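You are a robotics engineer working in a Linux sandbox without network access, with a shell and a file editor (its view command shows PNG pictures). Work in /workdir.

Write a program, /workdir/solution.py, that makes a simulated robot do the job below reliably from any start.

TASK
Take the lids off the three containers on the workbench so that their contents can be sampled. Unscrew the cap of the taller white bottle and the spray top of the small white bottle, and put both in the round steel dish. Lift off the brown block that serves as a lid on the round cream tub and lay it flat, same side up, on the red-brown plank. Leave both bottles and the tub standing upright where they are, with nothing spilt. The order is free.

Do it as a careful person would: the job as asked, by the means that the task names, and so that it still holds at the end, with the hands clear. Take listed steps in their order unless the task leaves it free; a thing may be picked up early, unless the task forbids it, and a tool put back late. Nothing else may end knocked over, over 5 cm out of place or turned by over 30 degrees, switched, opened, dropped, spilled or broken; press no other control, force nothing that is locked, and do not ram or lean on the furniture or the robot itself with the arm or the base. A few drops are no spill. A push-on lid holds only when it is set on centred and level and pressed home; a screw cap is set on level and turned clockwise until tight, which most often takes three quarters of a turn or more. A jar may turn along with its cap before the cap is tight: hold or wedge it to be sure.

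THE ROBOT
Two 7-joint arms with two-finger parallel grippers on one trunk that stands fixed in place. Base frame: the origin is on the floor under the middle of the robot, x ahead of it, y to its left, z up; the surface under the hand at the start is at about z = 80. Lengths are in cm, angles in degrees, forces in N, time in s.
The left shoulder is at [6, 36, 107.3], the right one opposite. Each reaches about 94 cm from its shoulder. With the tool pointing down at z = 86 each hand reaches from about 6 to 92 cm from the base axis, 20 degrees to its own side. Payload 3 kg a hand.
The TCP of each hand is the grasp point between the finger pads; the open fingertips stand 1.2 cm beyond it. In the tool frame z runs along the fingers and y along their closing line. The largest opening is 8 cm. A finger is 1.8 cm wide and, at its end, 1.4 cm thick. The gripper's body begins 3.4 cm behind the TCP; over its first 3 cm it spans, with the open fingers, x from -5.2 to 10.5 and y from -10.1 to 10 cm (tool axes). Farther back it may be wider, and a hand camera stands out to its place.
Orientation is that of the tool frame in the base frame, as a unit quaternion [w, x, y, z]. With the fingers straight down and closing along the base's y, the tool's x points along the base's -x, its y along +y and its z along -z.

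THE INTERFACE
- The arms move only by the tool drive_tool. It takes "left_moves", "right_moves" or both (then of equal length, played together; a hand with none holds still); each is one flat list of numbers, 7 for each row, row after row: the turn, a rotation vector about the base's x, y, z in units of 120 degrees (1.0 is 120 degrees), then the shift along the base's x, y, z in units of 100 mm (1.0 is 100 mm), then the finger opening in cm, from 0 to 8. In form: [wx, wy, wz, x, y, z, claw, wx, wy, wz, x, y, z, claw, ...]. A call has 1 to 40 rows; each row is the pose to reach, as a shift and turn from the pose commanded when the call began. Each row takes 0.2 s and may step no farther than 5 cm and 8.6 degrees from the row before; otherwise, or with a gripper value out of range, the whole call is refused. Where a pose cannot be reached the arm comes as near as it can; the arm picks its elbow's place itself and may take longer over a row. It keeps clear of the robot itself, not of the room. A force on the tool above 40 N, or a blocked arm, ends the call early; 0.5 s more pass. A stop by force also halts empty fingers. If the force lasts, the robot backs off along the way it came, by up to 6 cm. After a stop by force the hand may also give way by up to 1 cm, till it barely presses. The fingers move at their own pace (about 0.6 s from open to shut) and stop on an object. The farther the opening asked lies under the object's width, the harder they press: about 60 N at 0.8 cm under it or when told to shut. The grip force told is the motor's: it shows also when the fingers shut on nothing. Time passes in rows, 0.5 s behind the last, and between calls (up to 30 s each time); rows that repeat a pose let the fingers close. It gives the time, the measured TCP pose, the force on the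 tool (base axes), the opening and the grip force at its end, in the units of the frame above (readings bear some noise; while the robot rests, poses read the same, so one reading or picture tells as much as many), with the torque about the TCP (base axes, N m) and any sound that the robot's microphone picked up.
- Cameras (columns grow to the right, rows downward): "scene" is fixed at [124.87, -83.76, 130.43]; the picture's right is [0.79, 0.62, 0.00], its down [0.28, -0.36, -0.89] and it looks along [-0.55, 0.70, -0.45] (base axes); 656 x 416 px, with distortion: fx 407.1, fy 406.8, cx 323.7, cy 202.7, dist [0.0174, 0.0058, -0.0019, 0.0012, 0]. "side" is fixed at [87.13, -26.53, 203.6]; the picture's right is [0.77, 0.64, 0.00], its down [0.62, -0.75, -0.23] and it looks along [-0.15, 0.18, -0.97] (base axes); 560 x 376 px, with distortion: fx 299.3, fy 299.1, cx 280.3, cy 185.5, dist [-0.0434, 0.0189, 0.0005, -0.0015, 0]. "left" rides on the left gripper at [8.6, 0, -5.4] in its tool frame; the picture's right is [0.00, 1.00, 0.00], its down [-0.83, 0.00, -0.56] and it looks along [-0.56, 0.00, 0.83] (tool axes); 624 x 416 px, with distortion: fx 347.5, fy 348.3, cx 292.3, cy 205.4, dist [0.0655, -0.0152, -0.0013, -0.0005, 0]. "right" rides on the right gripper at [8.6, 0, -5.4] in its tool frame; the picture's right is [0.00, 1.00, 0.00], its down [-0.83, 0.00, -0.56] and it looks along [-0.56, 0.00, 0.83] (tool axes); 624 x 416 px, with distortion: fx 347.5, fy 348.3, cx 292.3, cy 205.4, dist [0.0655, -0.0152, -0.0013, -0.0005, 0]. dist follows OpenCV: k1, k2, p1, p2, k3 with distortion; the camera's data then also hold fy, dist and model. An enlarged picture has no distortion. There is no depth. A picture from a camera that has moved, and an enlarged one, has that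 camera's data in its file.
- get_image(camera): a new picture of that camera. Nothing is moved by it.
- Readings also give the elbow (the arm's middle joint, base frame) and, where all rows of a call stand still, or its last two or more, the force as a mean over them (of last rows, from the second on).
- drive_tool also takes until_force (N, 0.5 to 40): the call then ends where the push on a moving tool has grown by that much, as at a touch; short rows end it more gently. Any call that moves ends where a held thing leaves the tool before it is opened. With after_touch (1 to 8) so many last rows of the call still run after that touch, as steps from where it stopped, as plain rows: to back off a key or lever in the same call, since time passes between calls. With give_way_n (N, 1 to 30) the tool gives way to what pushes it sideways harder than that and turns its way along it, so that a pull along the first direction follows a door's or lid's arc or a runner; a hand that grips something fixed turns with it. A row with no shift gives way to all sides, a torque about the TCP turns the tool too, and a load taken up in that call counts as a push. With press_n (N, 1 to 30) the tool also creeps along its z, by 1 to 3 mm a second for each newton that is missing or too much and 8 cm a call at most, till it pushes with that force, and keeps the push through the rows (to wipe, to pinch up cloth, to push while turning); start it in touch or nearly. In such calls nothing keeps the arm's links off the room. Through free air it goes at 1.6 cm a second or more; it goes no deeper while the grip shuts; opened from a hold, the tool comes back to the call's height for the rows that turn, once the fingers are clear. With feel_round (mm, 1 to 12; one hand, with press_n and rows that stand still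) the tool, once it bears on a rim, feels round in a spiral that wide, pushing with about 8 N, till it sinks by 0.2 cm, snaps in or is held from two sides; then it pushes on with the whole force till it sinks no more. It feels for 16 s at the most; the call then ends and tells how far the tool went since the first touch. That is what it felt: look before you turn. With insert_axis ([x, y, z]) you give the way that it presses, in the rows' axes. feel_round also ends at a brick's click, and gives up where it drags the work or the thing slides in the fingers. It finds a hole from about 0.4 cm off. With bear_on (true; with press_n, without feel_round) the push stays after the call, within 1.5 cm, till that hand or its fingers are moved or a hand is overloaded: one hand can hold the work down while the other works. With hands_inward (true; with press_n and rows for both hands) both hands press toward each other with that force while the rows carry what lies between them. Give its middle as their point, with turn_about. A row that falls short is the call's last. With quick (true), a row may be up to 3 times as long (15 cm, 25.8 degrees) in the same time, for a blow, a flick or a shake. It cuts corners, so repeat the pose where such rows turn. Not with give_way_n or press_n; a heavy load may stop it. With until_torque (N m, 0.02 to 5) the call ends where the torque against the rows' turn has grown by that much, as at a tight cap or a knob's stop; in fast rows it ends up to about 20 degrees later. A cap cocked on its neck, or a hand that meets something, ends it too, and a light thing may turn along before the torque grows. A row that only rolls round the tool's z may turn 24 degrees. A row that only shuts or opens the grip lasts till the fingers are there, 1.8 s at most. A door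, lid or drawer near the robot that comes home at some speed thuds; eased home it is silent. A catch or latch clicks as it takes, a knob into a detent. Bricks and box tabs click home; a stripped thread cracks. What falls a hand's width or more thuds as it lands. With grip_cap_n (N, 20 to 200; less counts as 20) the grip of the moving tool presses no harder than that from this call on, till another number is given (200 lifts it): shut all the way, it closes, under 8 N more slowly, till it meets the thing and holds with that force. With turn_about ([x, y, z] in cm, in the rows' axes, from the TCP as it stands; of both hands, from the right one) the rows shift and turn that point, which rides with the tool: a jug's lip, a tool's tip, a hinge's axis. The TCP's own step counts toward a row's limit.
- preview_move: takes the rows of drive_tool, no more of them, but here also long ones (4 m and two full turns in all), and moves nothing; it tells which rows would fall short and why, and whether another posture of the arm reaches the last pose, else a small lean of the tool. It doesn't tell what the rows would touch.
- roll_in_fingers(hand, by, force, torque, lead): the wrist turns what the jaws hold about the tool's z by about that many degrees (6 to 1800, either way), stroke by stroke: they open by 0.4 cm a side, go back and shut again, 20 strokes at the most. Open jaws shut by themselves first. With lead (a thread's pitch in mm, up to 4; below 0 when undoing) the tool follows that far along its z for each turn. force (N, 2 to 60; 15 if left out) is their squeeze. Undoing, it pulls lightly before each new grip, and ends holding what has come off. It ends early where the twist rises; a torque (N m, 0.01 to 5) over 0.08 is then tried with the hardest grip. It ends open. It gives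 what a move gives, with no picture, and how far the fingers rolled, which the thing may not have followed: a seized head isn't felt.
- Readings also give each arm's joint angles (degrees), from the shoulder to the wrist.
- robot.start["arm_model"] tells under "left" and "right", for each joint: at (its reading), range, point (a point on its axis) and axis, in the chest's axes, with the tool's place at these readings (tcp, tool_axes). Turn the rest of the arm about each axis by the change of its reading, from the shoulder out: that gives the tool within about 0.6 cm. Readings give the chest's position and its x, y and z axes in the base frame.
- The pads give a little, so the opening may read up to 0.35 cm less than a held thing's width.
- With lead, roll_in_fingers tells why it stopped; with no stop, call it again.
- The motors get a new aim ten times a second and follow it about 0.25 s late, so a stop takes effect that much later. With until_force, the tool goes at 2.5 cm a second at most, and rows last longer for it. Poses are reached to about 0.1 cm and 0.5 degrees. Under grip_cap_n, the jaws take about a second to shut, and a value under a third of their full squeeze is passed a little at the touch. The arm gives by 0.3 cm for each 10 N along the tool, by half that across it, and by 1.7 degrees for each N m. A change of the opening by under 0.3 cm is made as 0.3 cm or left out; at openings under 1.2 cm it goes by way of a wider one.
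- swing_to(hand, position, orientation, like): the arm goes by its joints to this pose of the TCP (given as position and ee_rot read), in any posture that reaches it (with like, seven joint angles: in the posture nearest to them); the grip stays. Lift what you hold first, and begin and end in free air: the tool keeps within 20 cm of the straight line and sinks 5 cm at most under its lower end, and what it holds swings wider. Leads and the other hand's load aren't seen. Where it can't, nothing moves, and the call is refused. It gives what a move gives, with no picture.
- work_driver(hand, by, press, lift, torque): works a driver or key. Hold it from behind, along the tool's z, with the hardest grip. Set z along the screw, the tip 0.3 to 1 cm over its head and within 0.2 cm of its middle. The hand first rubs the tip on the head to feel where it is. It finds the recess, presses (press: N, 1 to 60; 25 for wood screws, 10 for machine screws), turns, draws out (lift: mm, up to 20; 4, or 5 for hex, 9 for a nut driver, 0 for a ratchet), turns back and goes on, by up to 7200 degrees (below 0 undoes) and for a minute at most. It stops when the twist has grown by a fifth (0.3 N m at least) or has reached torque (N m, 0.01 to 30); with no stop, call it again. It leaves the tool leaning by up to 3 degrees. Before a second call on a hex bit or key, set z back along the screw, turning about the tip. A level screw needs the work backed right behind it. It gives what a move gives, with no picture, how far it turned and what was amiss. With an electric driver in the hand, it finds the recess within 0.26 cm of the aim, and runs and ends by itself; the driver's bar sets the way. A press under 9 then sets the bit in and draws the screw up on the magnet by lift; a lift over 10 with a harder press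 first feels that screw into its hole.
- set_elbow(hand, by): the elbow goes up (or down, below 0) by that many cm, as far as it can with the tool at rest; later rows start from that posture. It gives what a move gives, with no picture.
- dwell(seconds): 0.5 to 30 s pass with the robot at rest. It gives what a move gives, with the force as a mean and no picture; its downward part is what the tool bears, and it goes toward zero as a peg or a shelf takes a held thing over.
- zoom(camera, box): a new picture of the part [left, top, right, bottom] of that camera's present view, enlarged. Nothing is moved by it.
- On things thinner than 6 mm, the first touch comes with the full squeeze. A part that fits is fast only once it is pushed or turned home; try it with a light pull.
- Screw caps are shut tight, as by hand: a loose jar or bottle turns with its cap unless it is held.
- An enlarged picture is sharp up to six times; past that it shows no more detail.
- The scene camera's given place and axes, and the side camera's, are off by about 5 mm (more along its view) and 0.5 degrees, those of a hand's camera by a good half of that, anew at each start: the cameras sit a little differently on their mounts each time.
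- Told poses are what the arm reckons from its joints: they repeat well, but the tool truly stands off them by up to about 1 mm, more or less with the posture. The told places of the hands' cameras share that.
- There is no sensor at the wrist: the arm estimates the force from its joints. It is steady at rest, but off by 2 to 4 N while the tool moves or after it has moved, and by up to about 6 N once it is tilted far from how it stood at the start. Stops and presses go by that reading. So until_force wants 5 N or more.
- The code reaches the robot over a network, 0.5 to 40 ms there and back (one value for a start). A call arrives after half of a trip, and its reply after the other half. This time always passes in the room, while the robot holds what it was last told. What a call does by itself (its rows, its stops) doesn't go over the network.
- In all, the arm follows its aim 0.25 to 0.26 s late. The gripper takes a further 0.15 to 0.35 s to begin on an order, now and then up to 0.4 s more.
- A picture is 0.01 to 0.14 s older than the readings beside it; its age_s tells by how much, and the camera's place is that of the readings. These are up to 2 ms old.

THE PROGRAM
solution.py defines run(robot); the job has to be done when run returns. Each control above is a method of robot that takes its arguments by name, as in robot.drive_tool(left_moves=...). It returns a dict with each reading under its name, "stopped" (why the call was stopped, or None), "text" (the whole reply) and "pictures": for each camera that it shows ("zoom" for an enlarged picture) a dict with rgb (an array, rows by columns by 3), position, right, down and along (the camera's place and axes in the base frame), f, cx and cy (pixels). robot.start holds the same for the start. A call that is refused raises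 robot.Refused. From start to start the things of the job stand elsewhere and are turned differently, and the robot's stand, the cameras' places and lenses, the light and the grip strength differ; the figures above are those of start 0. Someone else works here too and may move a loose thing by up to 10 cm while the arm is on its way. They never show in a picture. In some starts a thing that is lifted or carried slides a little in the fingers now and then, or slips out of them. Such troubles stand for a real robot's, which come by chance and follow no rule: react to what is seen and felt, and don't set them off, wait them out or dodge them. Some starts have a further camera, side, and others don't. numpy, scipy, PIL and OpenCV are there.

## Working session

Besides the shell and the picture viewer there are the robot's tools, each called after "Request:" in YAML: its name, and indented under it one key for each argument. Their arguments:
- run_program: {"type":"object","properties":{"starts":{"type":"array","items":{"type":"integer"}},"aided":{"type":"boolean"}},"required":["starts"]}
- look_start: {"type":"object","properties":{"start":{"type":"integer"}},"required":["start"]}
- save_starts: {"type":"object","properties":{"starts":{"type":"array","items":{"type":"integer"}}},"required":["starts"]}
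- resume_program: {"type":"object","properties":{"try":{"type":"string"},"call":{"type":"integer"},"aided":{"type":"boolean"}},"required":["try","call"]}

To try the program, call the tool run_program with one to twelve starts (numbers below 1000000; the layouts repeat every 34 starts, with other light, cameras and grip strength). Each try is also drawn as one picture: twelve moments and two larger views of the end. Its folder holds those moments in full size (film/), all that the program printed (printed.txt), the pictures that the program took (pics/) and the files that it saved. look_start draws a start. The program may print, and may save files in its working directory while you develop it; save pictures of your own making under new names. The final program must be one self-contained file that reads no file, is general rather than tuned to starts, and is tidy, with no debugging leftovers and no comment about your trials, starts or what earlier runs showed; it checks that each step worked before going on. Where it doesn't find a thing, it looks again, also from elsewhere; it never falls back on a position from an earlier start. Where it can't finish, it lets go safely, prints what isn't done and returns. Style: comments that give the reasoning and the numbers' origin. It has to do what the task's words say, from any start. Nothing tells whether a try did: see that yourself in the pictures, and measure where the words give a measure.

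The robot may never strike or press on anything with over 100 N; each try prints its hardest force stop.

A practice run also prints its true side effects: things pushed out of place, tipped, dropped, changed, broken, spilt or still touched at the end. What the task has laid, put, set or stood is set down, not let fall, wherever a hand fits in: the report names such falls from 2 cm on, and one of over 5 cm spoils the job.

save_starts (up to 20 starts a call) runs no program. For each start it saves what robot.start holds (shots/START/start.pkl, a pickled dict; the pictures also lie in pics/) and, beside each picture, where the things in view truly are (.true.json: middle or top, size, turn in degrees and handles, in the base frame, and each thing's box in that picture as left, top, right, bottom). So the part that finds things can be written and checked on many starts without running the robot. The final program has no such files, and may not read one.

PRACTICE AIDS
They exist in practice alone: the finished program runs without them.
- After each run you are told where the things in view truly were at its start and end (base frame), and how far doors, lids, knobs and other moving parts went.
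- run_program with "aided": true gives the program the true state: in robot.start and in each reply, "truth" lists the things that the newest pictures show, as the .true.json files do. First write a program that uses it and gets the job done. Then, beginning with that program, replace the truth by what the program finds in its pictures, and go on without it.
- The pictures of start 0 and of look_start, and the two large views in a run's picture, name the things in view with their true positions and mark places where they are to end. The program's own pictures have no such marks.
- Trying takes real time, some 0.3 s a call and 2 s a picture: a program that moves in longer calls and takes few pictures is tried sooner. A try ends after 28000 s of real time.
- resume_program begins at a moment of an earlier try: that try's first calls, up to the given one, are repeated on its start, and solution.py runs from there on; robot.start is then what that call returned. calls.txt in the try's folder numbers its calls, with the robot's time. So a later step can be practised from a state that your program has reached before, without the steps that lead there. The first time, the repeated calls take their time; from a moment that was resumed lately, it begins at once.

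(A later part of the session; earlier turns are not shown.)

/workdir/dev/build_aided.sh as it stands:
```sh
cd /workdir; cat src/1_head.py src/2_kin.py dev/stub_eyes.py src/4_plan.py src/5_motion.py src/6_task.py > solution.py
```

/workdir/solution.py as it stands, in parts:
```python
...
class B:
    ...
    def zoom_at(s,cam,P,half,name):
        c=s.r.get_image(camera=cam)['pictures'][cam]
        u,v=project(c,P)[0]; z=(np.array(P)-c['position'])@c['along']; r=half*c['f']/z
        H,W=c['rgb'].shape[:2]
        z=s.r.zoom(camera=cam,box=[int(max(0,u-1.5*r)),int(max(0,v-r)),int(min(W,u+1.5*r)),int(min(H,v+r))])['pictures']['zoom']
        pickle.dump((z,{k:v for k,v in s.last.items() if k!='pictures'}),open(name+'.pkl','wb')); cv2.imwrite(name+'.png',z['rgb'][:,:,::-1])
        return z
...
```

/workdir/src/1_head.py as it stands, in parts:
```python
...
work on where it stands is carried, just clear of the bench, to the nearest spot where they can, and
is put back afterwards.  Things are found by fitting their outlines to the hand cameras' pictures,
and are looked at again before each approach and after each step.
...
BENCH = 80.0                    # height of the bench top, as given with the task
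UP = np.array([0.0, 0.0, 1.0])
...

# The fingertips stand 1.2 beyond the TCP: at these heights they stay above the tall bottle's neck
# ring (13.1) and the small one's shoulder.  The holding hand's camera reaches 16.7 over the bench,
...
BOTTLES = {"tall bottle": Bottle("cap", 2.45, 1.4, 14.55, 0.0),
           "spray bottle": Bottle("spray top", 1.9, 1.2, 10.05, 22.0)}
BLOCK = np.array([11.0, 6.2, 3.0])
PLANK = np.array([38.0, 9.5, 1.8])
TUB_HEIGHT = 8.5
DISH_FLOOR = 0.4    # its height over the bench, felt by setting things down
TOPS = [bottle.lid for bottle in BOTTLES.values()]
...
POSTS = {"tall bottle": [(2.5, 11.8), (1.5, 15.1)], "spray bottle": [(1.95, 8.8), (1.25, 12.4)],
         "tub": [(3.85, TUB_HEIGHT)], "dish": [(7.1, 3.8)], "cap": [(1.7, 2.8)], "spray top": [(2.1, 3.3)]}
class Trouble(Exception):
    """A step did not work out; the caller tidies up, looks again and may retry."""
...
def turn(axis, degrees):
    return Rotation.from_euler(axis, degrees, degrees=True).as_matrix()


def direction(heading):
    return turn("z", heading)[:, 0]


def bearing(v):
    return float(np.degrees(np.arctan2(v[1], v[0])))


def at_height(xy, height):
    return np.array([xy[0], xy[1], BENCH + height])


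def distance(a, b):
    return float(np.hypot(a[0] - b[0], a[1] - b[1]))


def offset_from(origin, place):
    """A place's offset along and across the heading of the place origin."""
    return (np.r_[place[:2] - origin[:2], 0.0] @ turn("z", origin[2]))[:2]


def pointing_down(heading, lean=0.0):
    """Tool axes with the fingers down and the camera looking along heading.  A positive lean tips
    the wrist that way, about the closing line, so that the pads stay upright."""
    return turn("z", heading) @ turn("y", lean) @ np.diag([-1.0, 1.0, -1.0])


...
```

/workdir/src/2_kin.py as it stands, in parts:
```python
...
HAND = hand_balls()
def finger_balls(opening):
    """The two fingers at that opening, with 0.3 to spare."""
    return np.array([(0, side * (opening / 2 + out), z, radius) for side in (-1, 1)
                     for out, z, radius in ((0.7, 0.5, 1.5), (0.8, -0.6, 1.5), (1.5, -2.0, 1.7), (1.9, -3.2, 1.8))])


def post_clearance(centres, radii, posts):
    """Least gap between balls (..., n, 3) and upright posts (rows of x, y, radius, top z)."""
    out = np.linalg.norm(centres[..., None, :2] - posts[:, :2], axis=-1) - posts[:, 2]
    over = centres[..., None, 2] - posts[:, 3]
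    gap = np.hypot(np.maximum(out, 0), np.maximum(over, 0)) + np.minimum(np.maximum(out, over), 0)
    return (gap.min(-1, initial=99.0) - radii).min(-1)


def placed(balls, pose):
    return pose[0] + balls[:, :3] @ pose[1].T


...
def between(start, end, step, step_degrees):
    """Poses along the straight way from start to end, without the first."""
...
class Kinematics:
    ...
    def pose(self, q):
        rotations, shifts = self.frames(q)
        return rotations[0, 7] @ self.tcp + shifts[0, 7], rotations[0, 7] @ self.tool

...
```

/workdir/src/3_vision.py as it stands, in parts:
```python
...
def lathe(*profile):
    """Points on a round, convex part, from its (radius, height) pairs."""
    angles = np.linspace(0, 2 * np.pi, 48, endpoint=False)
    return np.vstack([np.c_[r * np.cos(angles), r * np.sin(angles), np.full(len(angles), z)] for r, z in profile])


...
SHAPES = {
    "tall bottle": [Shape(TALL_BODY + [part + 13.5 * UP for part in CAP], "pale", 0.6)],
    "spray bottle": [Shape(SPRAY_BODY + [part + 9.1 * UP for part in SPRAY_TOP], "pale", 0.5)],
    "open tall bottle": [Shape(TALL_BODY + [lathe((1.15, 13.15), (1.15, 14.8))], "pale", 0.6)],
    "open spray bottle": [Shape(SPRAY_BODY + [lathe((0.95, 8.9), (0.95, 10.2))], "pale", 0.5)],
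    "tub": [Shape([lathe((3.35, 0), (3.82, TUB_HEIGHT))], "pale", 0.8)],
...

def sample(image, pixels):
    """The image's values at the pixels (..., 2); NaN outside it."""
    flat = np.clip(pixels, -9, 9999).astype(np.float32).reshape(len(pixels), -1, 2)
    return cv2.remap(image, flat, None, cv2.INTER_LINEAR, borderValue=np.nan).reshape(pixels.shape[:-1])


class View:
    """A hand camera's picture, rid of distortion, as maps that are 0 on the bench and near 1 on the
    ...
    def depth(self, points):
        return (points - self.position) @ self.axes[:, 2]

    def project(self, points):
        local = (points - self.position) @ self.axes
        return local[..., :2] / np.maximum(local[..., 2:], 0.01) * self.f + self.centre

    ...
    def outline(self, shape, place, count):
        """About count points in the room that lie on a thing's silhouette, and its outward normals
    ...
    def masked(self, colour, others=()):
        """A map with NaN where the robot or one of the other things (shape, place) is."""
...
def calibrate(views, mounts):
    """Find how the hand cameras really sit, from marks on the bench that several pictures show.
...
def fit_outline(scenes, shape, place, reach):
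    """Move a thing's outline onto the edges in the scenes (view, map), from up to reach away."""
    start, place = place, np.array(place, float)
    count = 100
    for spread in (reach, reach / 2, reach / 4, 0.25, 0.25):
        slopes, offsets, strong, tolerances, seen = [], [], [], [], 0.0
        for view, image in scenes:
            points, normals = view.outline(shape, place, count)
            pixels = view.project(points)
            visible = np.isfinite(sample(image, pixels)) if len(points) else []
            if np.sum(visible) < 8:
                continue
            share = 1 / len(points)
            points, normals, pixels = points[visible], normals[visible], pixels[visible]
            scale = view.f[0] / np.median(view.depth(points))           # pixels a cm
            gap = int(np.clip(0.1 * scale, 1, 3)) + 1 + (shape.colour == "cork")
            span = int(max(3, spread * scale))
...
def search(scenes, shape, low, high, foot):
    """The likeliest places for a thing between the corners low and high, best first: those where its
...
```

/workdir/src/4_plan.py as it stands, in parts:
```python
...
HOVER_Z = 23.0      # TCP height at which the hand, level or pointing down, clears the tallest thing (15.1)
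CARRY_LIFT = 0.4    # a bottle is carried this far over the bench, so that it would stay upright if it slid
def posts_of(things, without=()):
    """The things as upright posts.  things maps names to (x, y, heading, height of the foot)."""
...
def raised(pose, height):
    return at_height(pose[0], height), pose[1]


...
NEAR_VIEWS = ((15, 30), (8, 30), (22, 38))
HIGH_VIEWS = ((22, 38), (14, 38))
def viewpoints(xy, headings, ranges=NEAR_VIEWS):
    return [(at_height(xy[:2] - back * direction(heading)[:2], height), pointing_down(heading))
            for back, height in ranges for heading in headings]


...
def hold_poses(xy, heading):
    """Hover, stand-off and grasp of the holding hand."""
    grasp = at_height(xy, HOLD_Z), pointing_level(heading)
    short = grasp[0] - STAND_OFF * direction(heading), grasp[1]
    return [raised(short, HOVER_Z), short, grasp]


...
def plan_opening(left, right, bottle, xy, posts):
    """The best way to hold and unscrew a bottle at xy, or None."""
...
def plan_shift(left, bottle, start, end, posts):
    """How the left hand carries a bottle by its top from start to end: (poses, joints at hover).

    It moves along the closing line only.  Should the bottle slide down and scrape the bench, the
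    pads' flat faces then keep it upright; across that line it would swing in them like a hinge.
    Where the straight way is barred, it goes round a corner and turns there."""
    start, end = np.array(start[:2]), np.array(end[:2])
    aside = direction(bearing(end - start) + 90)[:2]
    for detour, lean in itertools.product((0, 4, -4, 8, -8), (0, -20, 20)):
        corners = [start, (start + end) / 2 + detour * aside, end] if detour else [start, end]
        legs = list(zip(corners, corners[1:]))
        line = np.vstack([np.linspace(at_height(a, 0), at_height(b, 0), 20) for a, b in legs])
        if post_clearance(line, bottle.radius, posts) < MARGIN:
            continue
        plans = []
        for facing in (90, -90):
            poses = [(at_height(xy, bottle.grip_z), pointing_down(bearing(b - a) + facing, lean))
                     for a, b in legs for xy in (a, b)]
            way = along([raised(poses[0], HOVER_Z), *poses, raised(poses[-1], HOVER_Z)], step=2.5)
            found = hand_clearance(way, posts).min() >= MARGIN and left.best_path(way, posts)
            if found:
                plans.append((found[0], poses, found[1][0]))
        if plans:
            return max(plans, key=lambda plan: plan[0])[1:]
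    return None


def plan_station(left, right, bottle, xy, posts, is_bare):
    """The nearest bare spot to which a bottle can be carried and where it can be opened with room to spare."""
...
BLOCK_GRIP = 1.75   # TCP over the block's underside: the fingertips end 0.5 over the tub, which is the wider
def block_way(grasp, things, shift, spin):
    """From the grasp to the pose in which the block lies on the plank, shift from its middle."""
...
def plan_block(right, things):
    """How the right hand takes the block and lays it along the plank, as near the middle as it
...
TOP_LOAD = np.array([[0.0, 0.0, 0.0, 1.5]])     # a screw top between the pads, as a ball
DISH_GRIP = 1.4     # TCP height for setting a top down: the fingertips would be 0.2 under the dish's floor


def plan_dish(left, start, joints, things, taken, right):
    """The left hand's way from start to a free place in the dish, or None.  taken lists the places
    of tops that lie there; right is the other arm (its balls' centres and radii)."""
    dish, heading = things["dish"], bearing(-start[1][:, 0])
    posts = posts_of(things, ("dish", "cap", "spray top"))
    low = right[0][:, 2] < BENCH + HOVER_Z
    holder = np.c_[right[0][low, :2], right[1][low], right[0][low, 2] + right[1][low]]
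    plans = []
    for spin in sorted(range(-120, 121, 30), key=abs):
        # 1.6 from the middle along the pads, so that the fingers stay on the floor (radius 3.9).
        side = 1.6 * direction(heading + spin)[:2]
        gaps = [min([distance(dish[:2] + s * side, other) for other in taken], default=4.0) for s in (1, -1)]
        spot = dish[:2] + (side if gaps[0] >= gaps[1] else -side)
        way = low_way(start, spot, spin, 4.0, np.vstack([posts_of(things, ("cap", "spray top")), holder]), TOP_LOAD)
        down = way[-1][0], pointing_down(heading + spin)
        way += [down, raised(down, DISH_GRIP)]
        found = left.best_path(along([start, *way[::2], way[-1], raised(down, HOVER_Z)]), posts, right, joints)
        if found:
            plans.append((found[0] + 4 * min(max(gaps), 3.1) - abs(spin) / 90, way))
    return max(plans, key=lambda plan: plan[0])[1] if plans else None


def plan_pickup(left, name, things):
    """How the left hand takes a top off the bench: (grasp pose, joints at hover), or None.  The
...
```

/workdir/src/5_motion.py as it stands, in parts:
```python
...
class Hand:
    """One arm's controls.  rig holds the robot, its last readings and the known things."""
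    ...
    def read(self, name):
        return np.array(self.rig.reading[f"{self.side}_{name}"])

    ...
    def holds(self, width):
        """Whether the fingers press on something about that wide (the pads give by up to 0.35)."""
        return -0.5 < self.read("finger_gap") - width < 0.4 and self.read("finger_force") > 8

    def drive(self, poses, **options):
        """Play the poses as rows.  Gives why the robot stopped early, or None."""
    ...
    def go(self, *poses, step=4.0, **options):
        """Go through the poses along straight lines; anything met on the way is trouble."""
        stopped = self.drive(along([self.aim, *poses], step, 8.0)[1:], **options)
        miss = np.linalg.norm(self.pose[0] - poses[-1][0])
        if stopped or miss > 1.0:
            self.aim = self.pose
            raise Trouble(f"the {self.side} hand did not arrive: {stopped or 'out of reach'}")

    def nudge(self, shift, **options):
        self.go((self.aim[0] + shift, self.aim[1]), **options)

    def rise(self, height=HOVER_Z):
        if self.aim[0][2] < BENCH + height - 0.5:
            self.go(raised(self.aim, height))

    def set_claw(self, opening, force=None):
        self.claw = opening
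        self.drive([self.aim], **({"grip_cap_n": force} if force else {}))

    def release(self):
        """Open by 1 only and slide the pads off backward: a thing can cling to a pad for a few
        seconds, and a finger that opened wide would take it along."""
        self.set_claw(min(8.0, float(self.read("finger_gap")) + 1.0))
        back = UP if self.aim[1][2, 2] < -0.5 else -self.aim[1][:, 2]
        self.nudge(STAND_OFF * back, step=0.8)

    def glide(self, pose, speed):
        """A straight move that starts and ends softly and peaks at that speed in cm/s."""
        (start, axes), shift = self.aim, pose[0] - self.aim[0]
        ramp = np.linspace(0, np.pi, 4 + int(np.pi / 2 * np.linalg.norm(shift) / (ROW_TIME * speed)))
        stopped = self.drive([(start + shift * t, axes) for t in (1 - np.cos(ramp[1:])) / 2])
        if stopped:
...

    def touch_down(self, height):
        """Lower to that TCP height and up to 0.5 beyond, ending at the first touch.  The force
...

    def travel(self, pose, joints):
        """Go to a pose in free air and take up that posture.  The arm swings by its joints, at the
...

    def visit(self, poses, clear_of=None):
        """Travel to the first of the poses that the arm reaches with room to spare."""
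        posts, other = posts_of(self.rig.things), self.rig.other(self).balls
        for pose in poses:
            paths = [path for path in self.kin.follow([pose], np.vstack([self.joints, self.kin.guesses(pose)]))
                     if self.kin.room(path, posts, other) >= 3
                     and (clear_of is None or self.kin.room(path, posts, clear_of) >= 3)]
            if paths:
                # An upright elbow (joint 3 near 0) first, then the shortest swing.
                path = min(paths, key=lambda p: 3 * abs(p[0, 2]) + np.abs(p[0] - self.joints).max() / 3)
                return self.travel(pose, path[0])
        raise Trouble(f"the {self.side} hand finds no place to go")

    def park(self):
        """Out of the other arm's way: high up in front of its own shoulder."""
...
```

```bash
cd /workdir && cp -r src src_old && python - <<'EOF'
import re
def sub(f,a,b,n=1):
    s=open(f).read(); assert s.count(a)>=1,(f,a); open(f,'w').write(s.replace(a,b) if n==0 else s.replace(a,b,n))
m='src/5_motion.py'
sub(m,'''    def visit(self, poses, clear_of=None):
        """Travel to the first of the poses that the arm reaches with room to spare."""
''','''    def first_free(self, poses, clear_of=None):
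        """The first of the poses that the arm reaches with room to spare, as (pose, joints), or None."""
''')
sub(m,'''                return self.travel(pose, path[0])
        raise Trouble(f"the {self.side} hand finds no place to go")
''','''                return pose, path[0]
        return None

    def visit(self, poses, clear_of=None):
        goal = self.first_free(poses, clear_of)
        if goal is None:
            raise Trouble(f"the {self.side} hand finds no place to go")
        self.travel(*goal)
''')
p='src/4_plan.py'
sub(p,'''    aside = direction(bearing(end - start) + 90)[:2]
''','''    aside = direction(bearing(end - start) % 180 + 90)[:2]       # alike both ways: the way back undoes the turn
''')
v='src/3_vision.py'
sub(v,'    count = 100\n','')
sub(v,'view.outline(shape, place, count)\n            pixels = view.project(points)','view.outline(shape, place, 160)\n            pixels = view.project(points)')
EOF
cat > src/3b_eyes.py <<'EOF'


# ---------------------------------------------------------------- finding things

WORKSPACE = np.array([[42.0, -62.0], [98.0, 80.0]])     # the part of the bench that the arms reach
MOVED = 0.8         # a thing found this far from where it was has been moved; fits are good to 0.3

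# The least support of a find.  Straight edges and small things have more look-alikes on a workbench;
# the tub's rim is hidden under the block.
SURE = {"plank": 0.8, "block": 0.7, "tub": 0.45, "dish": 0.6, "tall bottle": 0.6, "spray bottle": 0.6,
        "cap": 0.7, "spray top": 0.7}

# Spots that each hand looks at, and from which heading.  Together they cover the workspace from
# several sides, which the cameras' calibration needs too.
SURVEY = {"left": [((66, 48), 30), ((68, 28), -35), ((66, 18), -90)],
          "right": [((72, -34), -30), ((73, -24), 25), ((72, -12), 70)]}


class Eyes:
    """Keeps job.things true to what the hand cameras see."""

    def __init__(self, job):
        self.job, self.things = job, job.things
        self.mounts = np.zeros((2, 6))
        self.lies = {}              # top: the one of its shapes in which it was found
        self.overview = []          # the survey's views

    def view_of(self, hand, picture):
        other = self.job.other(hand)
        centres, radii = other.balls
        arm = other.kin.link < 7
        # The other arm's links and hand with 1 to spare, and all four fingers.
        balls = [np.c_[centres[arm], radii[arm] + 1], np.c_[placed(HAND, other.pose), HAND[:, 3] + 1][HAND[:, 2] < -3]]
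        for either in (hand, other):
            fingers = finger_balls(either.read("finger_gap"))
            balls.append(np.c_[placed(fingers, either.pose), fingers[:, 3]])
        return View(picture, self.mounts[int(hand.side == "right")], np.vstack(balls))

    def snap(self, hand):
        self.job.call("get_image", camera=hand.side)
        return self.view_of(hand, self.job.reading["pictures"][hand.side])

    def shapes(self, name):
        return SHAPES["open " + name if name in self.job.opened else name]

    def shape(self, name):
        shape = self.lies.get(name) or self.shapes(name)[0]
        return in_steel(shape) if self.job.in_dish(name) else shape

    def scenes(self, views, name, colour):
        """The views with the other things blanked out: they hide this one, or have its colour.
        What it stands on or in does neither."""
        under = {"block": ("tub", "plank"), **dict.fromkeys(TOPS, ("dish", "plank"))}.get(name, ("plank",))
        others = [(self.shape(key), place) for key, place in self.things.items() if key != name and key not in under]
        return [(view, view.masked(colour, others)) for view in views]

    def haunts(self, name):
        """How and where a thing may lie, as (shape, height of its foot, corners of the area)."""
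        def round_about(key, reach):
            return self.things[key][:2] + [[-reach], [reach]]

        shapes = self.shapes(name)
        haunts = [(shape, 0.0, WORKSPACE) for shape in shapes]
        if name == "block":
            haunts += [(shapes[0], foot, round_about(key, reach)) for key, foot, reach in
                       (("tub", TUB_HEIGHT, 4), ("plank", PLANK[2], PLANK[0] / 2)) if key in self.things]
        if name in TOPS and "dish" in self.things:
            haunts += [(in_steel(shape), DISH_FLOOR, round_about("dish", 3.5)) for shape in shapes]
        return haunts

    def rests(self, name, place):
        """Whether a thing could be at this place: on what gives its foot that height, and not inside another."""
        if name == "block" and "plank" in self.things and place[3] < TUB_HEIGHT:
            off = np.abs(offset_from(self.things["plank"], place))
            if (off < PLANK[:2] / 2).all() != (place[3] > 0):
                return False
        if name in TOPS and "dish" in self.things:
            out = distance(place, self.things["dish"])
            if out > 3.8 if place[3] > 0 else out < 5.0:
                return False
        solid = [key for key in (*BOTTLES, "tub") if key != name and key in self.things and key not in self.job.lost]
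        return name == "block" or all(distance(place, self.things[key]) > POSTS[key][0][0] + 0.7 for key in solid)

    def find(self, name, views, area=WORKSPACE, least_seen=1.2):
        """The best fit of a thing within the area, if it is a good one."""
        fits = []
        for shape, foot, corners in self.haunts(name):
            low, high = np.maximum(corners[0], area[0]), np.minimum(corners[1], area[1])
            if (low < high).all():
                scenes = self.scenes(views, name, shape.colour)
                places = search(scenes, shape, low, high, foot)
                fits += [fit_outline(scenes, shape, place, 2 * shape.slack) for place in places]
        fits = [fit for fit in fits if fit.seen >= least_seen and self.rests(name, fit.place)]
        best = max(fits, key=lambda fit: fit.support - 0.1 / fit.seen, default=None)
        log(self, "find", name, fits)  #dev
        return best if best and best.support >= SURE[name] else None

    def note(self, name, fit):
        if name == "dish" and name in self.things:
            for lid in filter(self.job.in_dish, TOPS):          # they go where the dish goes
                self.things[lid] = self.things[lid] + np.r_[(fit.place - self.things[name])[:2], 0, 0]
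        self.things[name] = fit.place
        if name in TOPS:
            self.lies[name] = replace(fit.shape, colour="pale")
        self.job.lost.discard(name)

    def survey(self):
        """Look the whole bench over, calibrate the cameras and find the things."""
        job, views = self.job, []
        for hand in (job.left, job.right):
            views += [self.snap(hand), *self.tour(hand, SURVEY[hand.side], HIGH_VIEWS)]
            hand.park()
        calibrate(views, self.mounts)
        self.overview = views
        # The most distinct things first: once known, they are blanked out for the others.
        for name in ("plank", "tall bottle", "dish", "spray bottle", "tub", "block"):
            fit = self.find(name, views)
            if fit:
                self.note(name, fit)
            else:
                job.lost.add(name)
        for name, place in self.things.items():
            shape = self.shape(name)
            self.note(name, fit_outline(self.scenes(views, name, shape.colour), shape, place, 0.6))

    def tour(self, hand, stations, ranges):
        """A view from each station (spot, heading) that the arm can get to."""
        for spot, heading in stations:
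            goal = hand.first_free(viewpoints(np.array(spot), (heading,), ranges))
            if goal:
                hand.travel(*goal)
                yield self.snap(hand)

    def hunt(self, name):
        """Seek a lost thing: from several sides of where it last was, then all over the bench."""
        job, views = self.job, []
        last = self.things.pop(name, None)
        job.lost.discard(name)
        rightward = name in ("plank", "block", "tub") if last is None else last[1] < -5
        for hand in (job.right, job.left) if rightward else (job.left, job.right):
            job.other(hand).park()
            mirror = 1 if hand is job.left else -1
            near = [] if last is None else [(last[:2], mirror * heading) for heading in (-30, 25, -90, -140)]
            far = [(spot, heading - mirror * 20) for spot, heading in SURVEY[hand.side]]
            for view in self.tour(hand, near + far, NEAR_VIEWS + HIGH_VIEWS):
                views.append(view)
                fit = len(views) >= 2 and self.find(name, views[-4:])
                if fit:
                    self.note(name, fit)
                    return hand.park()
        raise Trouble(f"the {name} cannot be found")

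    def look(self, hand, need=None):
        """One picture: measure the thing that is needed afresh, and see whether the upright things,
        which could be knocked, are still in their places.  Gives the view."""
        view = self.snap(hand)
        if need:
            self.follow(view, need, needed=True)
        for name in (*BOTTLES, "tub", "dish"):
            if name != need and name in self.things and view.depth(at_height(self.things[name], 0)) < 65:
                self.follow(view, name, needed=False)
        if need in self.job.lost:
            raise Trouble(f"the {need} is not where it was")
        return view

    def follow(self, view, name, needed):
        """Update a thing's place from one view.  One that is only seen in passing, maybe from afar,
        keeps its place unless it has clearly left it."""
        shape, place = self.shape(name), self.things[name]
        scenes = self.scenes([view], name, shape.colour)
        fit = fit_outline(scenes, shape, place, 2 * shape.slack)
        log(self, "follow" if needed else "passing", name, [fit])  #dev
        if fit.seen < (0.05 if needed else 0.4):
            return                                  # out of sight: nothing new is known
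        near = distance(fit.place, place) < 2 * MOVED
        if fit.support < SURE[name] - 0.15 * near:
            # Its outline is not there.  The task says that things are moved by 10 at most.
            fit = self.find(name, [view], place[:2] + [[-13], [13]], least_seen=0.5)
        if fit and (needed or distance(fit.place, place) > 2 * MOVED):
            self.note(name, fit)
        elif not fit and (needed or self.is_gone(view, scenes[0][1], shape, place)):
            self.job.lost.add(name)

    @staticmethod
    def is_gone(view, image, shape, place):
        """Whether the bench shows where the thing should be."""
        points, _ = view.outline(shape, place, 40)
        inside = sample(image, view.project((points + points.mean(0)) / 2))
        return np.sum(inside < 0.15) > 0.5 * np.isfinite(inside).sum()

    def top_is_on(self, view, name):
        """Whether a bottle that is seen from above ends in a face as white as its flank.  An open
        neck, or the bench behind it, is less than half as white."""
        place, (body, *_, top) = self.things[name], SHAPES[name][0].parts
        face = view.project(at_height(place, top[:, 2].max()) + lathe((0.45, 0))[::4])
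        flank = view.project(at_height(place, 0) + body * [0.5, 0.5, 1])
        white = np.exp(view.maps["grey"]) * view.maps["pale"]
        return np.nanmean(sample(white, face)) > 0.65 * np.nanpercentile(sample(white, flank), 80)

    def is_bare(self, spot):
        """Whether the survey showed bench all round a spot, but for where the known things stood."""
        ring = at_height(spot, 0) + lathe((2.0, 0), (4.0, 0))[::4]
        shown = [sample(view.masked("pale"), view.project(ring)) < 0.3 for view in self.overview]
        known = post_clearance(ring[:, None], 0.0, posts_of(self.things)) < 1.0
        return bool((np.any(shown, axis=0) | known).all())
EOF
python - <<'EOF'
f='/workdir/src/3_vision.py'; s=open(f).read()
s=s.replace('''

def sample(image''','''

def in_steel(shape):
    """The dish is as pale as the tops: in it they show by light and shade only."""
    return replace(shape, colour="grey")


def sample(image''',1); open(f,'w').write(s)
EOF
cat > src/6_task.py <<'EOF'


# ---------------------------------------------------------------- the job

CARRY_STEP = 2.0    # cm a row with a load: slow enough that a thing that slips out does not roll far
IN_PLACE = 1.2      # a bottle this near to its spot is left there


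class Job:
    def __init__(self, robot):
        self.robot, self.reading = robot, dict(robot.start)
        self.left, self.right = Hand(self, "left"), Hand(self, "right")
        self.things = {}            # name: (x, y, heading, height of the foot over the bench)
        self.lost = set()           # things that have left their place there and have to be sought
        self.opened = set()         # bottles whose top is off
        self.homes = {}             # bottle: where it stood before a hand took hold of it
        self.eyes = Eyes(self)

    def call(self, control, **arguments):
        try:
            self.reading.update(getattr(self.robot, control)(**arguments))
        except self.robot.Refused as refusal:
            raise Trouble(f"{control} was refused: {refusal}") from refusal
        return self.reading["stopped"]

    def other(self, hand):
        return self.right if hand is self.left else self.left

    def knows(self, name):
        return name in self.things and name not in self.lost

    def in_dish(self, name):
        return name in TOPS and self.knows(name) and self.things[name][3] == DISH_FLOOR

    def view(self, hand, name):
        """Look at a thing from over the bench, once whatever was lost has been sought."""
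        if name not in self.things:
            self.lost.add(name)
        for key in sorted(self.lost, key=list(SURE).index):
            self.eyes.hunt(key)
        self.other(hand).park()
        headings = (-30, -60, 0, 30, -90) if hand is self.left else (20, 0, 50, -30)
        hand.visit(viewpoints(self.things[name], headings))
        return self.eyes.look(hand, need=name)

    def confirm(self, hand, name, planned, measure=True):
        """Look again on the way to a thing; gives its fresh place unless it or a neighbour has been moved."""
        self.eyes.look(hand, need=name if measure else None)
        for key, place in planned.items():
            moved = key in self.lost or distance(self.things[key], place) > MOVED
            if moved and distance(place, planned[name]) < 45:
                raise Trouble(f"the {key} has been moved")
        return self.things[name]

    def in_hand(self, hand, name, below):
        """Note a thing as hanging in the hand, with its foot that far below the TCP.  It counts as
        lost until it has been set down: if it slips out, the search begins here."""
        position, axes = hand.pose
        self.things[name] = np.array([*position[:2], bearing(axes[:, 1]) + 90, position[2] - BENCH - below])
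        self.lost.add(name)

    def carry(self, hand, name, way, below):
        try:
            hand.go(*way, step=CARRY_STEP)
        finally:
            self.in_hand(hand, name, below)

    def set_down(self, hand, name, height, width, foot):
        """Lower the thing in the hand until it touches, let go, and see that it stays there."""
        hand.touch_down(height)
        if not hand.holds(width):
            raise Trouble(f"the {name} slipped out")
        self.things[name][3] = foot
        self.lost.discard(name)
        hand.release()
        dbg("released", name, hand)  #dev
        hand.rise()
        self.eyes.look(hand, need=name)

    # ------------------------------------------------------------ the block

    def block_is_laid(self):
        """Whether it lies on the plank, with its middle so far in that nothing juts out."""
        if not (self.knows("block") and self.knows("plank")):
            return False
        block = self.things["block"]
        return block[3] == PLANK[2] and (np.abs(offset_from(self.things["plank"], block)) < (PLANK - BLOCK)[:2] / 2).all()

    def lay_block(self):
        hand = self.right
        self.view(hand, "plank")
        self.view(hand, "block")
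        if self.block_is_laid():
            return
        planned = dict(self.things)
        plan = plan_block(hand.kin, planned)
        if plan is None:
            raise Trouble("no way to take the block to the plank")
        grasp, shift, spin, joints = plan
        hand.set_claw(8.0)
        hand.travel(raised(grasp, HOVER_Z), joints)
        for over in (HOVER_Z - planned["block"][3] - BLOCK_GRIP, 5.5):
            hand.go((grasp[0] + over * UP, grasp[1]))
            block = self.confirm(hand, "block", planned)
            grasp = np.r_[block[:2], grasp[0][2]], grasp[1]
        hand.go((grasp[0] + 4 * UP, grasp[1]))
        hand.go(grasp, until_force=10)
        hand.set_claw(0.0, force=200)
        if not hand.holds(BLOCK[1]):
            raise Trouble("the fingers missed the block")
        way = block_way(grasp, self.things, shift, spin)
        self.carry(hand, "block", way[:-1], BLOCK_GRIP)
        try:
            self.confirm(hand, "plank", {"plank": planned["plank"]})
        except Trouble:
            self.carry(hand, "block", way[-2::-1], BLOCK_GRIP)      # back to where it lay safely
            raise
        self.set_down(hand, "block", PLANK[2] + BLOCK_GRIP, BLOCK[1], PLANK[2])
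        self.view(hand, "plank")
        if not self.block_is_laid():
            raise Trouble("the block does not lie squarely on the plank")

    # ------------------------------------------------------------ the bottles

    def shift_bottle(self, name, goal):
        """Carry a bottle by its top to goal, just clear of the bench."""
        hand, bottle = self.left, BOTTLES[name]
        planned = dict(self.things)
        plan = plan_shift(hand.kin, bottle, planned[name], goal, posts_of(planned, [name]))
        if plan is None:
            raise Trouble(f"no free way to carry the {name}")
        poses, joints = plan
        axes = poses[0][1]
        hand.set_claw(6.0)
        hand.travel((at_height(planned[name], HOVER_Z), axes), joints)
        place = self.confirm(hand, name, planned)
        hand.go((at_height(place, bottle.grip_z + 4.5), axes))
        place = self.confirm(hand, name, planned)
        hand.go((at_height(place, bottle.grip_z), axes), until_force=10)
        hand.set_claw(0.0, force=200)
        if not hand.holds(2 * bottle.lid_radius - 0.4 * (name in self.opened)):      # the bare neck is slimmer
            raise Trouble(f"the fingers missed the {name}")
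        self.homes.setdefault(name, place[:2])
        try:
            hand.nudge(CARRY_LIFT * UP)
            for start, end in zip(poses[::2], poses[1::2]):
                hand.go((hand.aim[0], start[1]))
                hand.glide((end[0] + CARRY_LIFT * UP, end[1]), speed=6.0)
        finally:
            self.things[name] = np.array([*hand.pose[0][:2], 0.0, 0.0])
            hand.drive([raised(hand.aim, bottle.grip_z)])
        hand.release()
        hand.rise()
        self.eyes.look(hand, need=name)
        if distance(self.things[name], goal) > IN_PLACE:
            raise Trouble(f"the {name} did not get there")

    def hold_bottle(self, name, plan):
        """Bring the right hand's fingers round the bottle while the left hand's camera watches."""
        hand, planned = self.right, dict(self.things)
        hover, short, _ = hold_poses(planned[name], plan.hold_heading)
        holder = hand.kin.balls(plan.hold_joints)[0], hand.kin.radius
        self.left.visit(viewpoints(planned[name], (-90, -60, -120, -30)), clear_of=holder)
        hand.set_claw(8.0)
        hand.travel(hover, plan.hold_joints)
        place = self.confirm(self.left, name, planned)
        _, short, _ = hold_poses(place, plan.hold_heading)
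        hand.go(raised(short, 17.0))
        self.confirm(self.left, name, planned)
        hand.go(short, step=1.5)
        place = self.confirm(hand, name, planned)
        hand.go(hold_poses(place, plan.hold_heading)[2], step=1.0)
        hand.set_claw(0.0, force=200)
        if not hand.holds(2 * BOTTLES[name].radius):
            raise Trouble(f"the holding hand missed the {name}")
        self.homes.setdefault(name, place[:2])

    def unscrew(self, name, plan):
        """Turn the top off stroke by stroke; ends with it in the left hand, clear of the neck."""
        hand, bottle = self.left, BOTTLES[name]
        planned = dict(self.things)
        top = at_height(self.right.aim[0], bottle.grip_z)       # the holding pads have centred the bottle
        first = pointing_down(plan.turn_heading, plan.turn_lean)
        open_claw = 2 * bottle.lid_radius + 1.2
        hand.set_claw(open_claw + 0.6)
        hand.travel(raised((top, first), HOVER_Z), plan.turn_joints)
        self.confirm(hand, name, planned, measure=False)
        hand.go((top + 4.5 * UP, first))
        hand.go((top, first), until_force=10)
        pitch = 0.4 * plan.stroke / 360         # the thread rises 0.4 a turn
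        for turned in range(0, 900, plan.stroke):
            hand.set_claw(0.0, force=200)
            if not hand.holds(2 * bottle.lid_radius):
                raise Trouble(f"the fingers missed the {bottle.lid}")
            # Once the top is loose, 0.25 more than the thread's rise keeps a pull of 3 on it, so
            # that it comes off where the thread ends instead of being wrenched there.
            loose = turned >= 45
            shares = np.linspace(0, 1, int(plan.stroke / 7.5) + 1)[1:]
            rows = [(top + (pitch + 0.25 * loose) * min(1.0, 0.4 + share) * UP, turn("z", share * plan.stroke) @ first)
                    for share in shares]
            hand.drive(rows, **({"until_torque": 0.6} if loose else {}))
            dbg("stroke", name, hand)  #dev
            # Pulled by 0.7, a top that is still on its thread follows by 0.45 at most.
            before = hand.pose[0][2]
            hand.drive([(hand.aim[0] + 0.7 * UP, hand.aim[1])])
            dbg("pull", hand.pose[0][2] - before, hand)  #dev
            if hand.pose[0][2] - before > 0.55:
                stopped = hand.drive(between(hand.aim, raised(hand.aim, bottle.grip_z + 2.5), 0.5, 8.0), until_force=10)
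                if not hand.holds(2 * bottle.lid_radius):
                    raise Trouble(f"the {bottle.lid} slipped out")
                if not stopped:
                    self.opened.add(name)
                    return
            hand.drive([(top + pitch * UP, hand.aim[1])])
            hand.set_claw(open_claw)
            top = top + pitch * UP * (turned < 360)
            hand.go((top, first))
        raise Trouble(f"the {bottle.lid} does not come off")

    def put_in_dish(self, lid):
        """Set the top in the left hand down in the dish, following the dish if that has been moved."""
        hand, width = self.left, float(self.left.read("finger_gap"))
        self.in_hand(hand, lid, TOP_GRIP)
        for _ in range(3):
            dish = self.things["dish"]
            taken = [self.things[key] for key in filter(self.in_dish, TOPS)]
            way = plan_dish(hand.kin, hand.aim, hand.joints, self.things, taken, self.right.balls)
            if way is None:
                raise Trouble("no way to the dish")
            self.carry(hand, lid, way[:-1], TOP_GRIP)
            try:
                self.eyes.look(hand, need="dish")
            except Trouble:
                self.carry(hand, lid, [raised(hand.aim, HOVER_Z + 5)], TOP_GRIP)       # for a wider view
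                self.eyes.look(hand, need="dish")
                continue
            if distance(self.things["dish"], dish) < MOVED:
                return self.set_down(hand, lid, DISH_FLOOR + TOP_GRIP, width, DISH_FLOOR)
        raise Trouble("the dish does not stay in one place")

    def let_go_of_bottle(self):
        hand = self.right
        hand.release()
        hand.set_claw(8.0)
        hand.rise()

    def open_bottle(self, name):
        bottle, arms = BOTTLES[name], (self.left.kin, self.right.kin)
        self.view(self.left, "dish")
        view = self.view(self.left, name)
        if name in self.homes and not self.eyes.top_is_on(view, name):      # it came off in a failed attempt
            self.opened.add(name)
            return
        plan = plan_opening(*arms, bottle, self.things[name][:2], posts_of(self.things, [name]))
        if plan is None:
            spot = plan_station(*arms, bottle, self.things[name][:2], posts_of(self.things, [name]), self.eyes.is_bare)
            if spot is None:
                raise Trouble(f"no spot where both hands can work on the {name}")
            self.shift_bottle(name, spot)
            plan = plan_opening(*arms, bottle, self.things[name][:2], posts_of(self.things, [name]))
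            if plan is None:
                raise Trouble(f"the hands cannot work on the {name} here")
        self.hold_bottle(name, plan)
        self.unscrew(name, plan)
        self.put_in_dish(bottle.lid)
        self.left.park()
        self.let_go_of_bottle()

    def fetch_top(self, name):
        """Find the bottle's top, which has slipped out, and put it in the dish."""
        hand, lid = self.left, BOTTLES[name].lid
        if self.eyes.top_is_on(self.view(hand, name), name):        # it fell back on the neck
            self.opened.discard(name)
            self.things.pop(lid, None)
            return
        self.view(hand, "dish")
        self.view(hand, lid)
        if self.in_dish(lid):
            return
        planned = dict(self.things)
        plan = plan_pickup(hand.kin, lid, planned)
        if plan is None:
            raise Trouble(f"no way to take the {lid} where it lies")
        grasp, joints = plan
        hand.set_claw(5.0)
        hand.travel(raised(grasp, HOVER_Z), joints)
        for over in (14.0, 5.0):
            hand.go((grasp[0] + over * UP, grasp[1]))
            grasp = np.r_[self.confirm(hand, lid, planned)[:2], grasp[0][2]], grasp[1]
        hand.go((grasp[0] + 3.5 * UP, grasp[1]))
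        hand.go(grasp, until_force=10)
        hand.set_claw(0.0, force=200)
        if hand.read("finger_gap") < 1.0:
            raise Trouble(f"the fingers missed the {lid}")
        self.put_in_dish(lid)

    def put_back(self, name):
        self.view(self.left, name)
        if distance(self.things[name], self.homes[name]) > IN_PLACE:
            self.shift_bottle(name, self.homes[name])
        del self.homes[name]

    # ------------------------------------------------------------ the whole

    def withdraw(self, hand):
        """Set down what the hand holds, let go and get clear."""
        hand.aim = hand.pose
        if hand.aim[1][2, 2] > -0.5 and hand.aim[0][2] < BENCH + 10:
            self.let_go_of_bottle()
        elif hand.aim[0][2] < BENCH + HOVER_Z - 0.5 or hand.claw == 0:
            if hand.claw == 0 and hand.read("finger_gap") > 1.0:
                hand.drive(between(hand.aim, raised(hand.aim, 1.3), 0.4, 8.0), until_force=7)
            hand.release()
            hand.rise()
        hand.park()

    def steps_left(self):
        """What is still to do, as (what that means, step, its arguments)."""
        if not self.eyes.overview:
            return [("the bench has not been looked over", self.eyes.survey)]
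        steps = [] if self.block_is_laid() else [("the block is not on the plank", self.lay_block)]
        for name, bottle in BOTTLES.items():
            if name not in self.opened:
                steps.append((f"the {name} is still shut", self.open_bottle, name))
            elif not self.in_dish(bottle.lid):
                steps.append((f"the {bottle.lid} is not in the dish", self.fetch_top, name))
            if name in self.homes:
                steps.append((f"the {name} is not back in its place", self.put_back, name))
        return steps

    def inspect(self):
        """Look the finished work over; whatever is amiss shows up in steps_left."""
        for name in (*BOTTLES, "dish", *filter(self.in_dish, TOPS)):
            self.view(self.left, name)
        for name in ("tub", "plank", "block"):
            self.view(self.right, name)

    def work(self):
        failures = collections.Counter()
        inspected = False
        while True:
            # A step that has failed twice waits for the others, which may clear its way.
            steps = [step for step in self.steps_left() if failures[step[0]] < 5]
            steps.sort(key=lambda step: failures[step[0]] // 2)
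            if not steps and (inspected or failures["inspect"] >= 2):
                return
            label, step, *arguments = steps[0] if steps else ("inspect", self.inspect)
            dbg("step", label, self.left)  #dev
            try:
                step(*arguments)
                inspected = not steps
            except Trouble as trouble:
                print(f"{trouble}; looking again")
                failures[label] += 1
                self.get_clear()

    def get_clear(self):
        """Withdraw both hands, the upper one first."""
        for hand in (self.left, self.right):
            try:
                self.withdraw(hand)
            except Trouble as trouble:
                print(trouble)


def run(robot):
    job = Job(robot)
    instrument(job)  #dev
    job.work()
    job.get_clear()
    for label, *_ in job.steps_left():
        print("not done:", label)
EOF
python - <<'EOF'
f='/workdir/src/4_plan.py'; s=open(f).read()
s=s.replace('''DISH_GRIP = 1.4     # TCP height for setting a top down: the fingertips would be 0.2 under the dish's floor
''','''TOP_GRIP = 1.0      # the TCP over the rim of a top that is held as it was unscrewed
''').replace("raised(down, DISH_GRIP)","raised(down, DISH_FLOOR + TOP_GRIP)")
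open(f,'w').write(s)
EOF
cat > dev/logger.py <<'EOF'


NAMES={'refill bottle':'tall bottle','small spray bottle':'spray bottle','steel parts dish':'dish','screw tub':'tub','sanding block':'block','hardwood plank':'plank','bottle cap':'cap','sprayer collar':'spray top'}
DEV={'n':0,'k':0,'all':{},'fits':''}
def truth_of(r):
    return {NAMES[t['name']]:t for t in r.get('truth',[]) if t['name'] in NAMES}
def log(eyes,tag,name,fits):
    A=DEV['all']; fits=sorted(fits,key=lambda f:-f.support)
    def d(f): return f"s{f.support:.2f} v{f.seen:.1f}"+(f" e{distance(f.place,A[name]['centre']):.2f}" if name in A else '')
    if tag=='find': print(f"   find p{DEV['k']} {name}:",' | '.join(f"{f.place.round(1)} {f.shape.colour}{len(f.shape.headings)} "+d(f) for f in fits[:2]))
    elif tag=='follow': print(f"     p{DEV['k']} {name} {d(fits[0])}")
    elif fits[0].seen>=.4 and fits[0].support<.6: print(f"     p{DEV['k']} passing {name} {d(fits[0])}")
def dbg(tag,v,hand):
    if tag=='step': print('STEP',v,'call',DEV['n'],'t',hand.rig.reading['t'])
    elif tag=='released':
        if v in TOPS: hand.rig.eyes.snap(hand)
    else: print('     ',tag,v if isinstance(v,str) else round(v,2),hand.read('contact_force'),hand.read('wrist_torque')[2],hand.read('finger_gap'))
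def instrument(job):
    import pickle,traceback
    call=job.call; DEV['all'].update(truth_of(job.reading)); pickle.dump(job.robot.start,open('v000.pkl','wb'))
    def wrapped(control,**a):
        hands=(job.left,job.right); before={h.side:h.pose for h in hands}
        out=call(control,**a); DEV['n']+=1; r=job.reading; T=truth_of(r); P=DEV['all']
        where='/'.join(f.name for f in traceback.extract_stack()[-5:-1])
        if out and not('touch_down' in where and '40' not in out): print('   STOP call',DEV['n'],where,out[:110])
        for k,t in T.items():
            if k in P:
                c0,c1=np.array(P[k]['centre']),np.array(t['centre'])
                near=[h for h in hands if np.linalg.norm(before[h.side][0]-c0)<9 and h.claw==0]
                ds=[np.linalg.norm(c1-c0)]+[np.linalg.norm((c1-h.pose[0])@h.pose[1]-(c0-before[h.side][0])@before[h.side][1]) for h in near]
                if min(ds)>0.45 and not(k=='spray top' and c1[2]<82 and min(ds)<1.2):
                    print('JUMP call',DEV['n'],where,k,'held' if near else '',round(min(ds),1),P[k]['centre'],t['centre'],t['tilt'])
        P.update(T)
        if control=='get_image':
            DEV['k']+=1
            d={k:v for k,v in r.items() if k!='text'}; d.update(all=dict(P),tag=where,side=a['camera'],things=dict(job.things),opened=set(job.opened),mounts=job.eyes.mounts.copy())
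            pickle.dump(d,open(f"v{DEV['k']:03d}.pkl",'wb'))
        return out
    job.call=wrapped
EOF
cat > dev/build.sh <<'EOF'
cd /workdir
# dev build (with logger) by default; "final" strips it
if [ "$1" = final ]; then cat src/1_head.py src/2_kin.py src/3_vision.py src/4_plan.py src/3b_eyes.py src/5_motion.py src/6_task.py | grep -v '#dev$' > solution.py
else cat src/1_head.py src/2_kin.py src/3_vision.py src/4_plan.py src/3b_eyes.py src/5_motion.py src/6_task.py dev/logger.py $1 > solution.py; fi
python -m pyflakes solution.py 2>/dev/null || python -m py_compile solution.py
EOF
sh dev/build.sh; python -c "import solution"; wc -l solution.py
```

```text
1561 solution.py
```

Request:
run_program:
  starts: [13]
  aided: true

```text
start 13: the program ran to its end; ended at 341 s after 281 calls; force stops 0; side effects: none; picture: runs/020_start13/film.png
truly, at the start (base frame, cm): refill bottle middle [76.8, 13.2, 87.4], turned -84.0 degrees; steel parts dish middle [59.8, 32.0, 81.9], turned -1.0 degrees; small spray bottle middle [69.1, 7.5, 85.1], turned 12.0 degrees; sanding block middle [73.0, -10.0, 90.0], turned 90.0 degrees; hardwood plank middle [89.2, -24.0, 80.9], turned 3.0 degrees; spray button middle [69.1, 7.5, 91.5], slid to -0.0 (shut 0.0, open 0.4); bottle cap middle [76.8, 13.2, 94.3], turned -84.0 degrees; sprayer collar middle [69.1, 7.5, 89.8], turned 12.0 degrees; screw tub middle [73.0, -10.0, 84.3], turned 90.0 degrees
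truly, at the end (base frame, cm): refill bottle middle [76.8, 13.2, 87.4], turned -77.0 degrees; steel parts dish middle [60.1, 32.0, 81.9], turned -1.0 degrees; small spray bottle middle [69.1, 7.5, 85.1], turned 15.0 degrees; sanding block middle [89.1, -24.1, 83.3], turned 3.0 degrees; hardwood plank middle [89.2, -24.0, 80.9], turned 3.0 degrees; spray button middle [59.0, 31.4, 82.8], slid to -0.0 (shut 0.0, open 0.4); bottle cap middle [60.0, 33.8, 81.2], turned -142.0 degrees; sprayer collar middle [59.0, 31.4, 81.1], turned -66.0 degrees
truly, parts that move: spray button slides from 0 (shut) to 4 (open) mm: -0 at the start, -0 to -0 on the way, -0 at the end
ock s1.00 v0.4 e0.09
     p15 plank s1.00 v1.0 e0.05
STEP the tall bottle is still shut call 50 t 61.2
     p16 dish s0.96 v1.0 e0.06
     p17 tall bottle s0.92 v1.0 e0.15
     p18 tall bottle s0.95 v1.0 e0.05
     p19 tall bottle s0.96 v1.0 e0.04
     p20 tall bottle s1.00 v1.0 e0.09
     p21 tall bottle s0.87 v1.0 e0.11
     p22 tall bottle s0.84 v0.9 e0.11
     p23 tall bottle s0.89 v0.8 e0.06
      stroke tall bottle [-0.2 -3.3 -0.4] 0.0 2.73
      pull 0.34 [ 1.7 -2.2 -9.2] 0.05 2.73
      stroke tall bottle [-0.7 -3.7 -4.8] 0.02 2.73
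      pull 0.32 [  1.1  -3.6 -11.4] -0.07 2.73
      stroke tall bottle [-0.6 -1.6  0. ] -0.03 2.73
      pull 0.66 [-0.1 -2.  -1.2] -0.02 2.73
     p25 dish s0.92 v0.6 e0.04
     p27 cap s0.64 v1.0 e0.44
JUMP call 121 let_go_of_bottle/release/set_claw/drive tall bottle  0.5 [62.9, 13.1, 87.4] [62.8, 13.6, 87.4] 0
STEP the tall bottle is not back in its place call 124 t 160.1
     p28 tall bottle s0.98 v0.8 e0.12
     p29 tall bottle s1.00 v1.0 e0.07
     p30 tall bottle s0.99 v1.0 e0.07
     p31 tall bottle s1.00 v1.0 e0.09
STEP the spray bottle is still shut call 146 t 186.6
     p32 dish s0.97 v1.0 e0.12
     p33 spray bottle s0.89 v1.0 e0.17
     p34 spray bottle s1.00 v1.0 e0.06
     p35 spray bottle s0.92 v1.0 e0.09
     p36 spray bottle s1.00 v1.0 e0.09
     p37 spray bottle s0.95 v1.0 e0.13
     p38 spray bottle s0.97 v0.9 e0.15
     p39 spray bottle s0.92 v0.9 e0.07
      stroke spray bottle [3.2 0.2 2.6] 0.01 2.3
      pull 0.2 [ 5.6  0.6 -7.1] -0.04 2.3
      stroke spray bottle [ 0.8  0.4 -4.2] -0.04 2.32
      pull 0.35 [  3.5   0.5 -12.4] -0.08 2.32
      stroke spray bottle [ 0.4  1.1 -2.8] 0.1 2.3
      pull 0.38 [  2.8   1.7 -10.5] 0.1 2.3
      stroke spray bottle [ 0.2  0.1 -5.1] -0.02 2.27
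      pull 0.39 [  1.7   1.  -11.9] 0.1 2.27
      stroke spray bottle [-0.1 -0.3 -1.2] 0.08 2.3
      pull 0.63 [-0.3 -0.8 -1.2] -0.01 2.3
     p41 dish s1.00 v0.7 e0.14
     p43 spray top s0.79 v0.9 e0.43
STEP the spray bottle is not back in its place call 231 t 294.4
     p44 spray bottle s0.94 v1.0 e0.17
     p45 spray bottle s0.97 v1.0 e0.06
     p46 spray bottle s0.92 v1.0 e0.10
     p47 spray bottle s0.99 v1.0 e0.03
STEP inspect call 253 t 318.8
     p48 tall bottle s0.98 v1.0 e0.14
     p49 spray bottle s0.82 v1.0 e0.13
     p50 dish s0.97 v1.0 e0.08
     p51 cap s0.87 v0.7 e0.19
     p52 spray top s0.77 v0.7 e0.08
     p53 tub s1.00 v1.0 e0.05
     p54 plank s1.00 v1.0 e0.07
     p55 block s0.98 v1.0 e0.43
```

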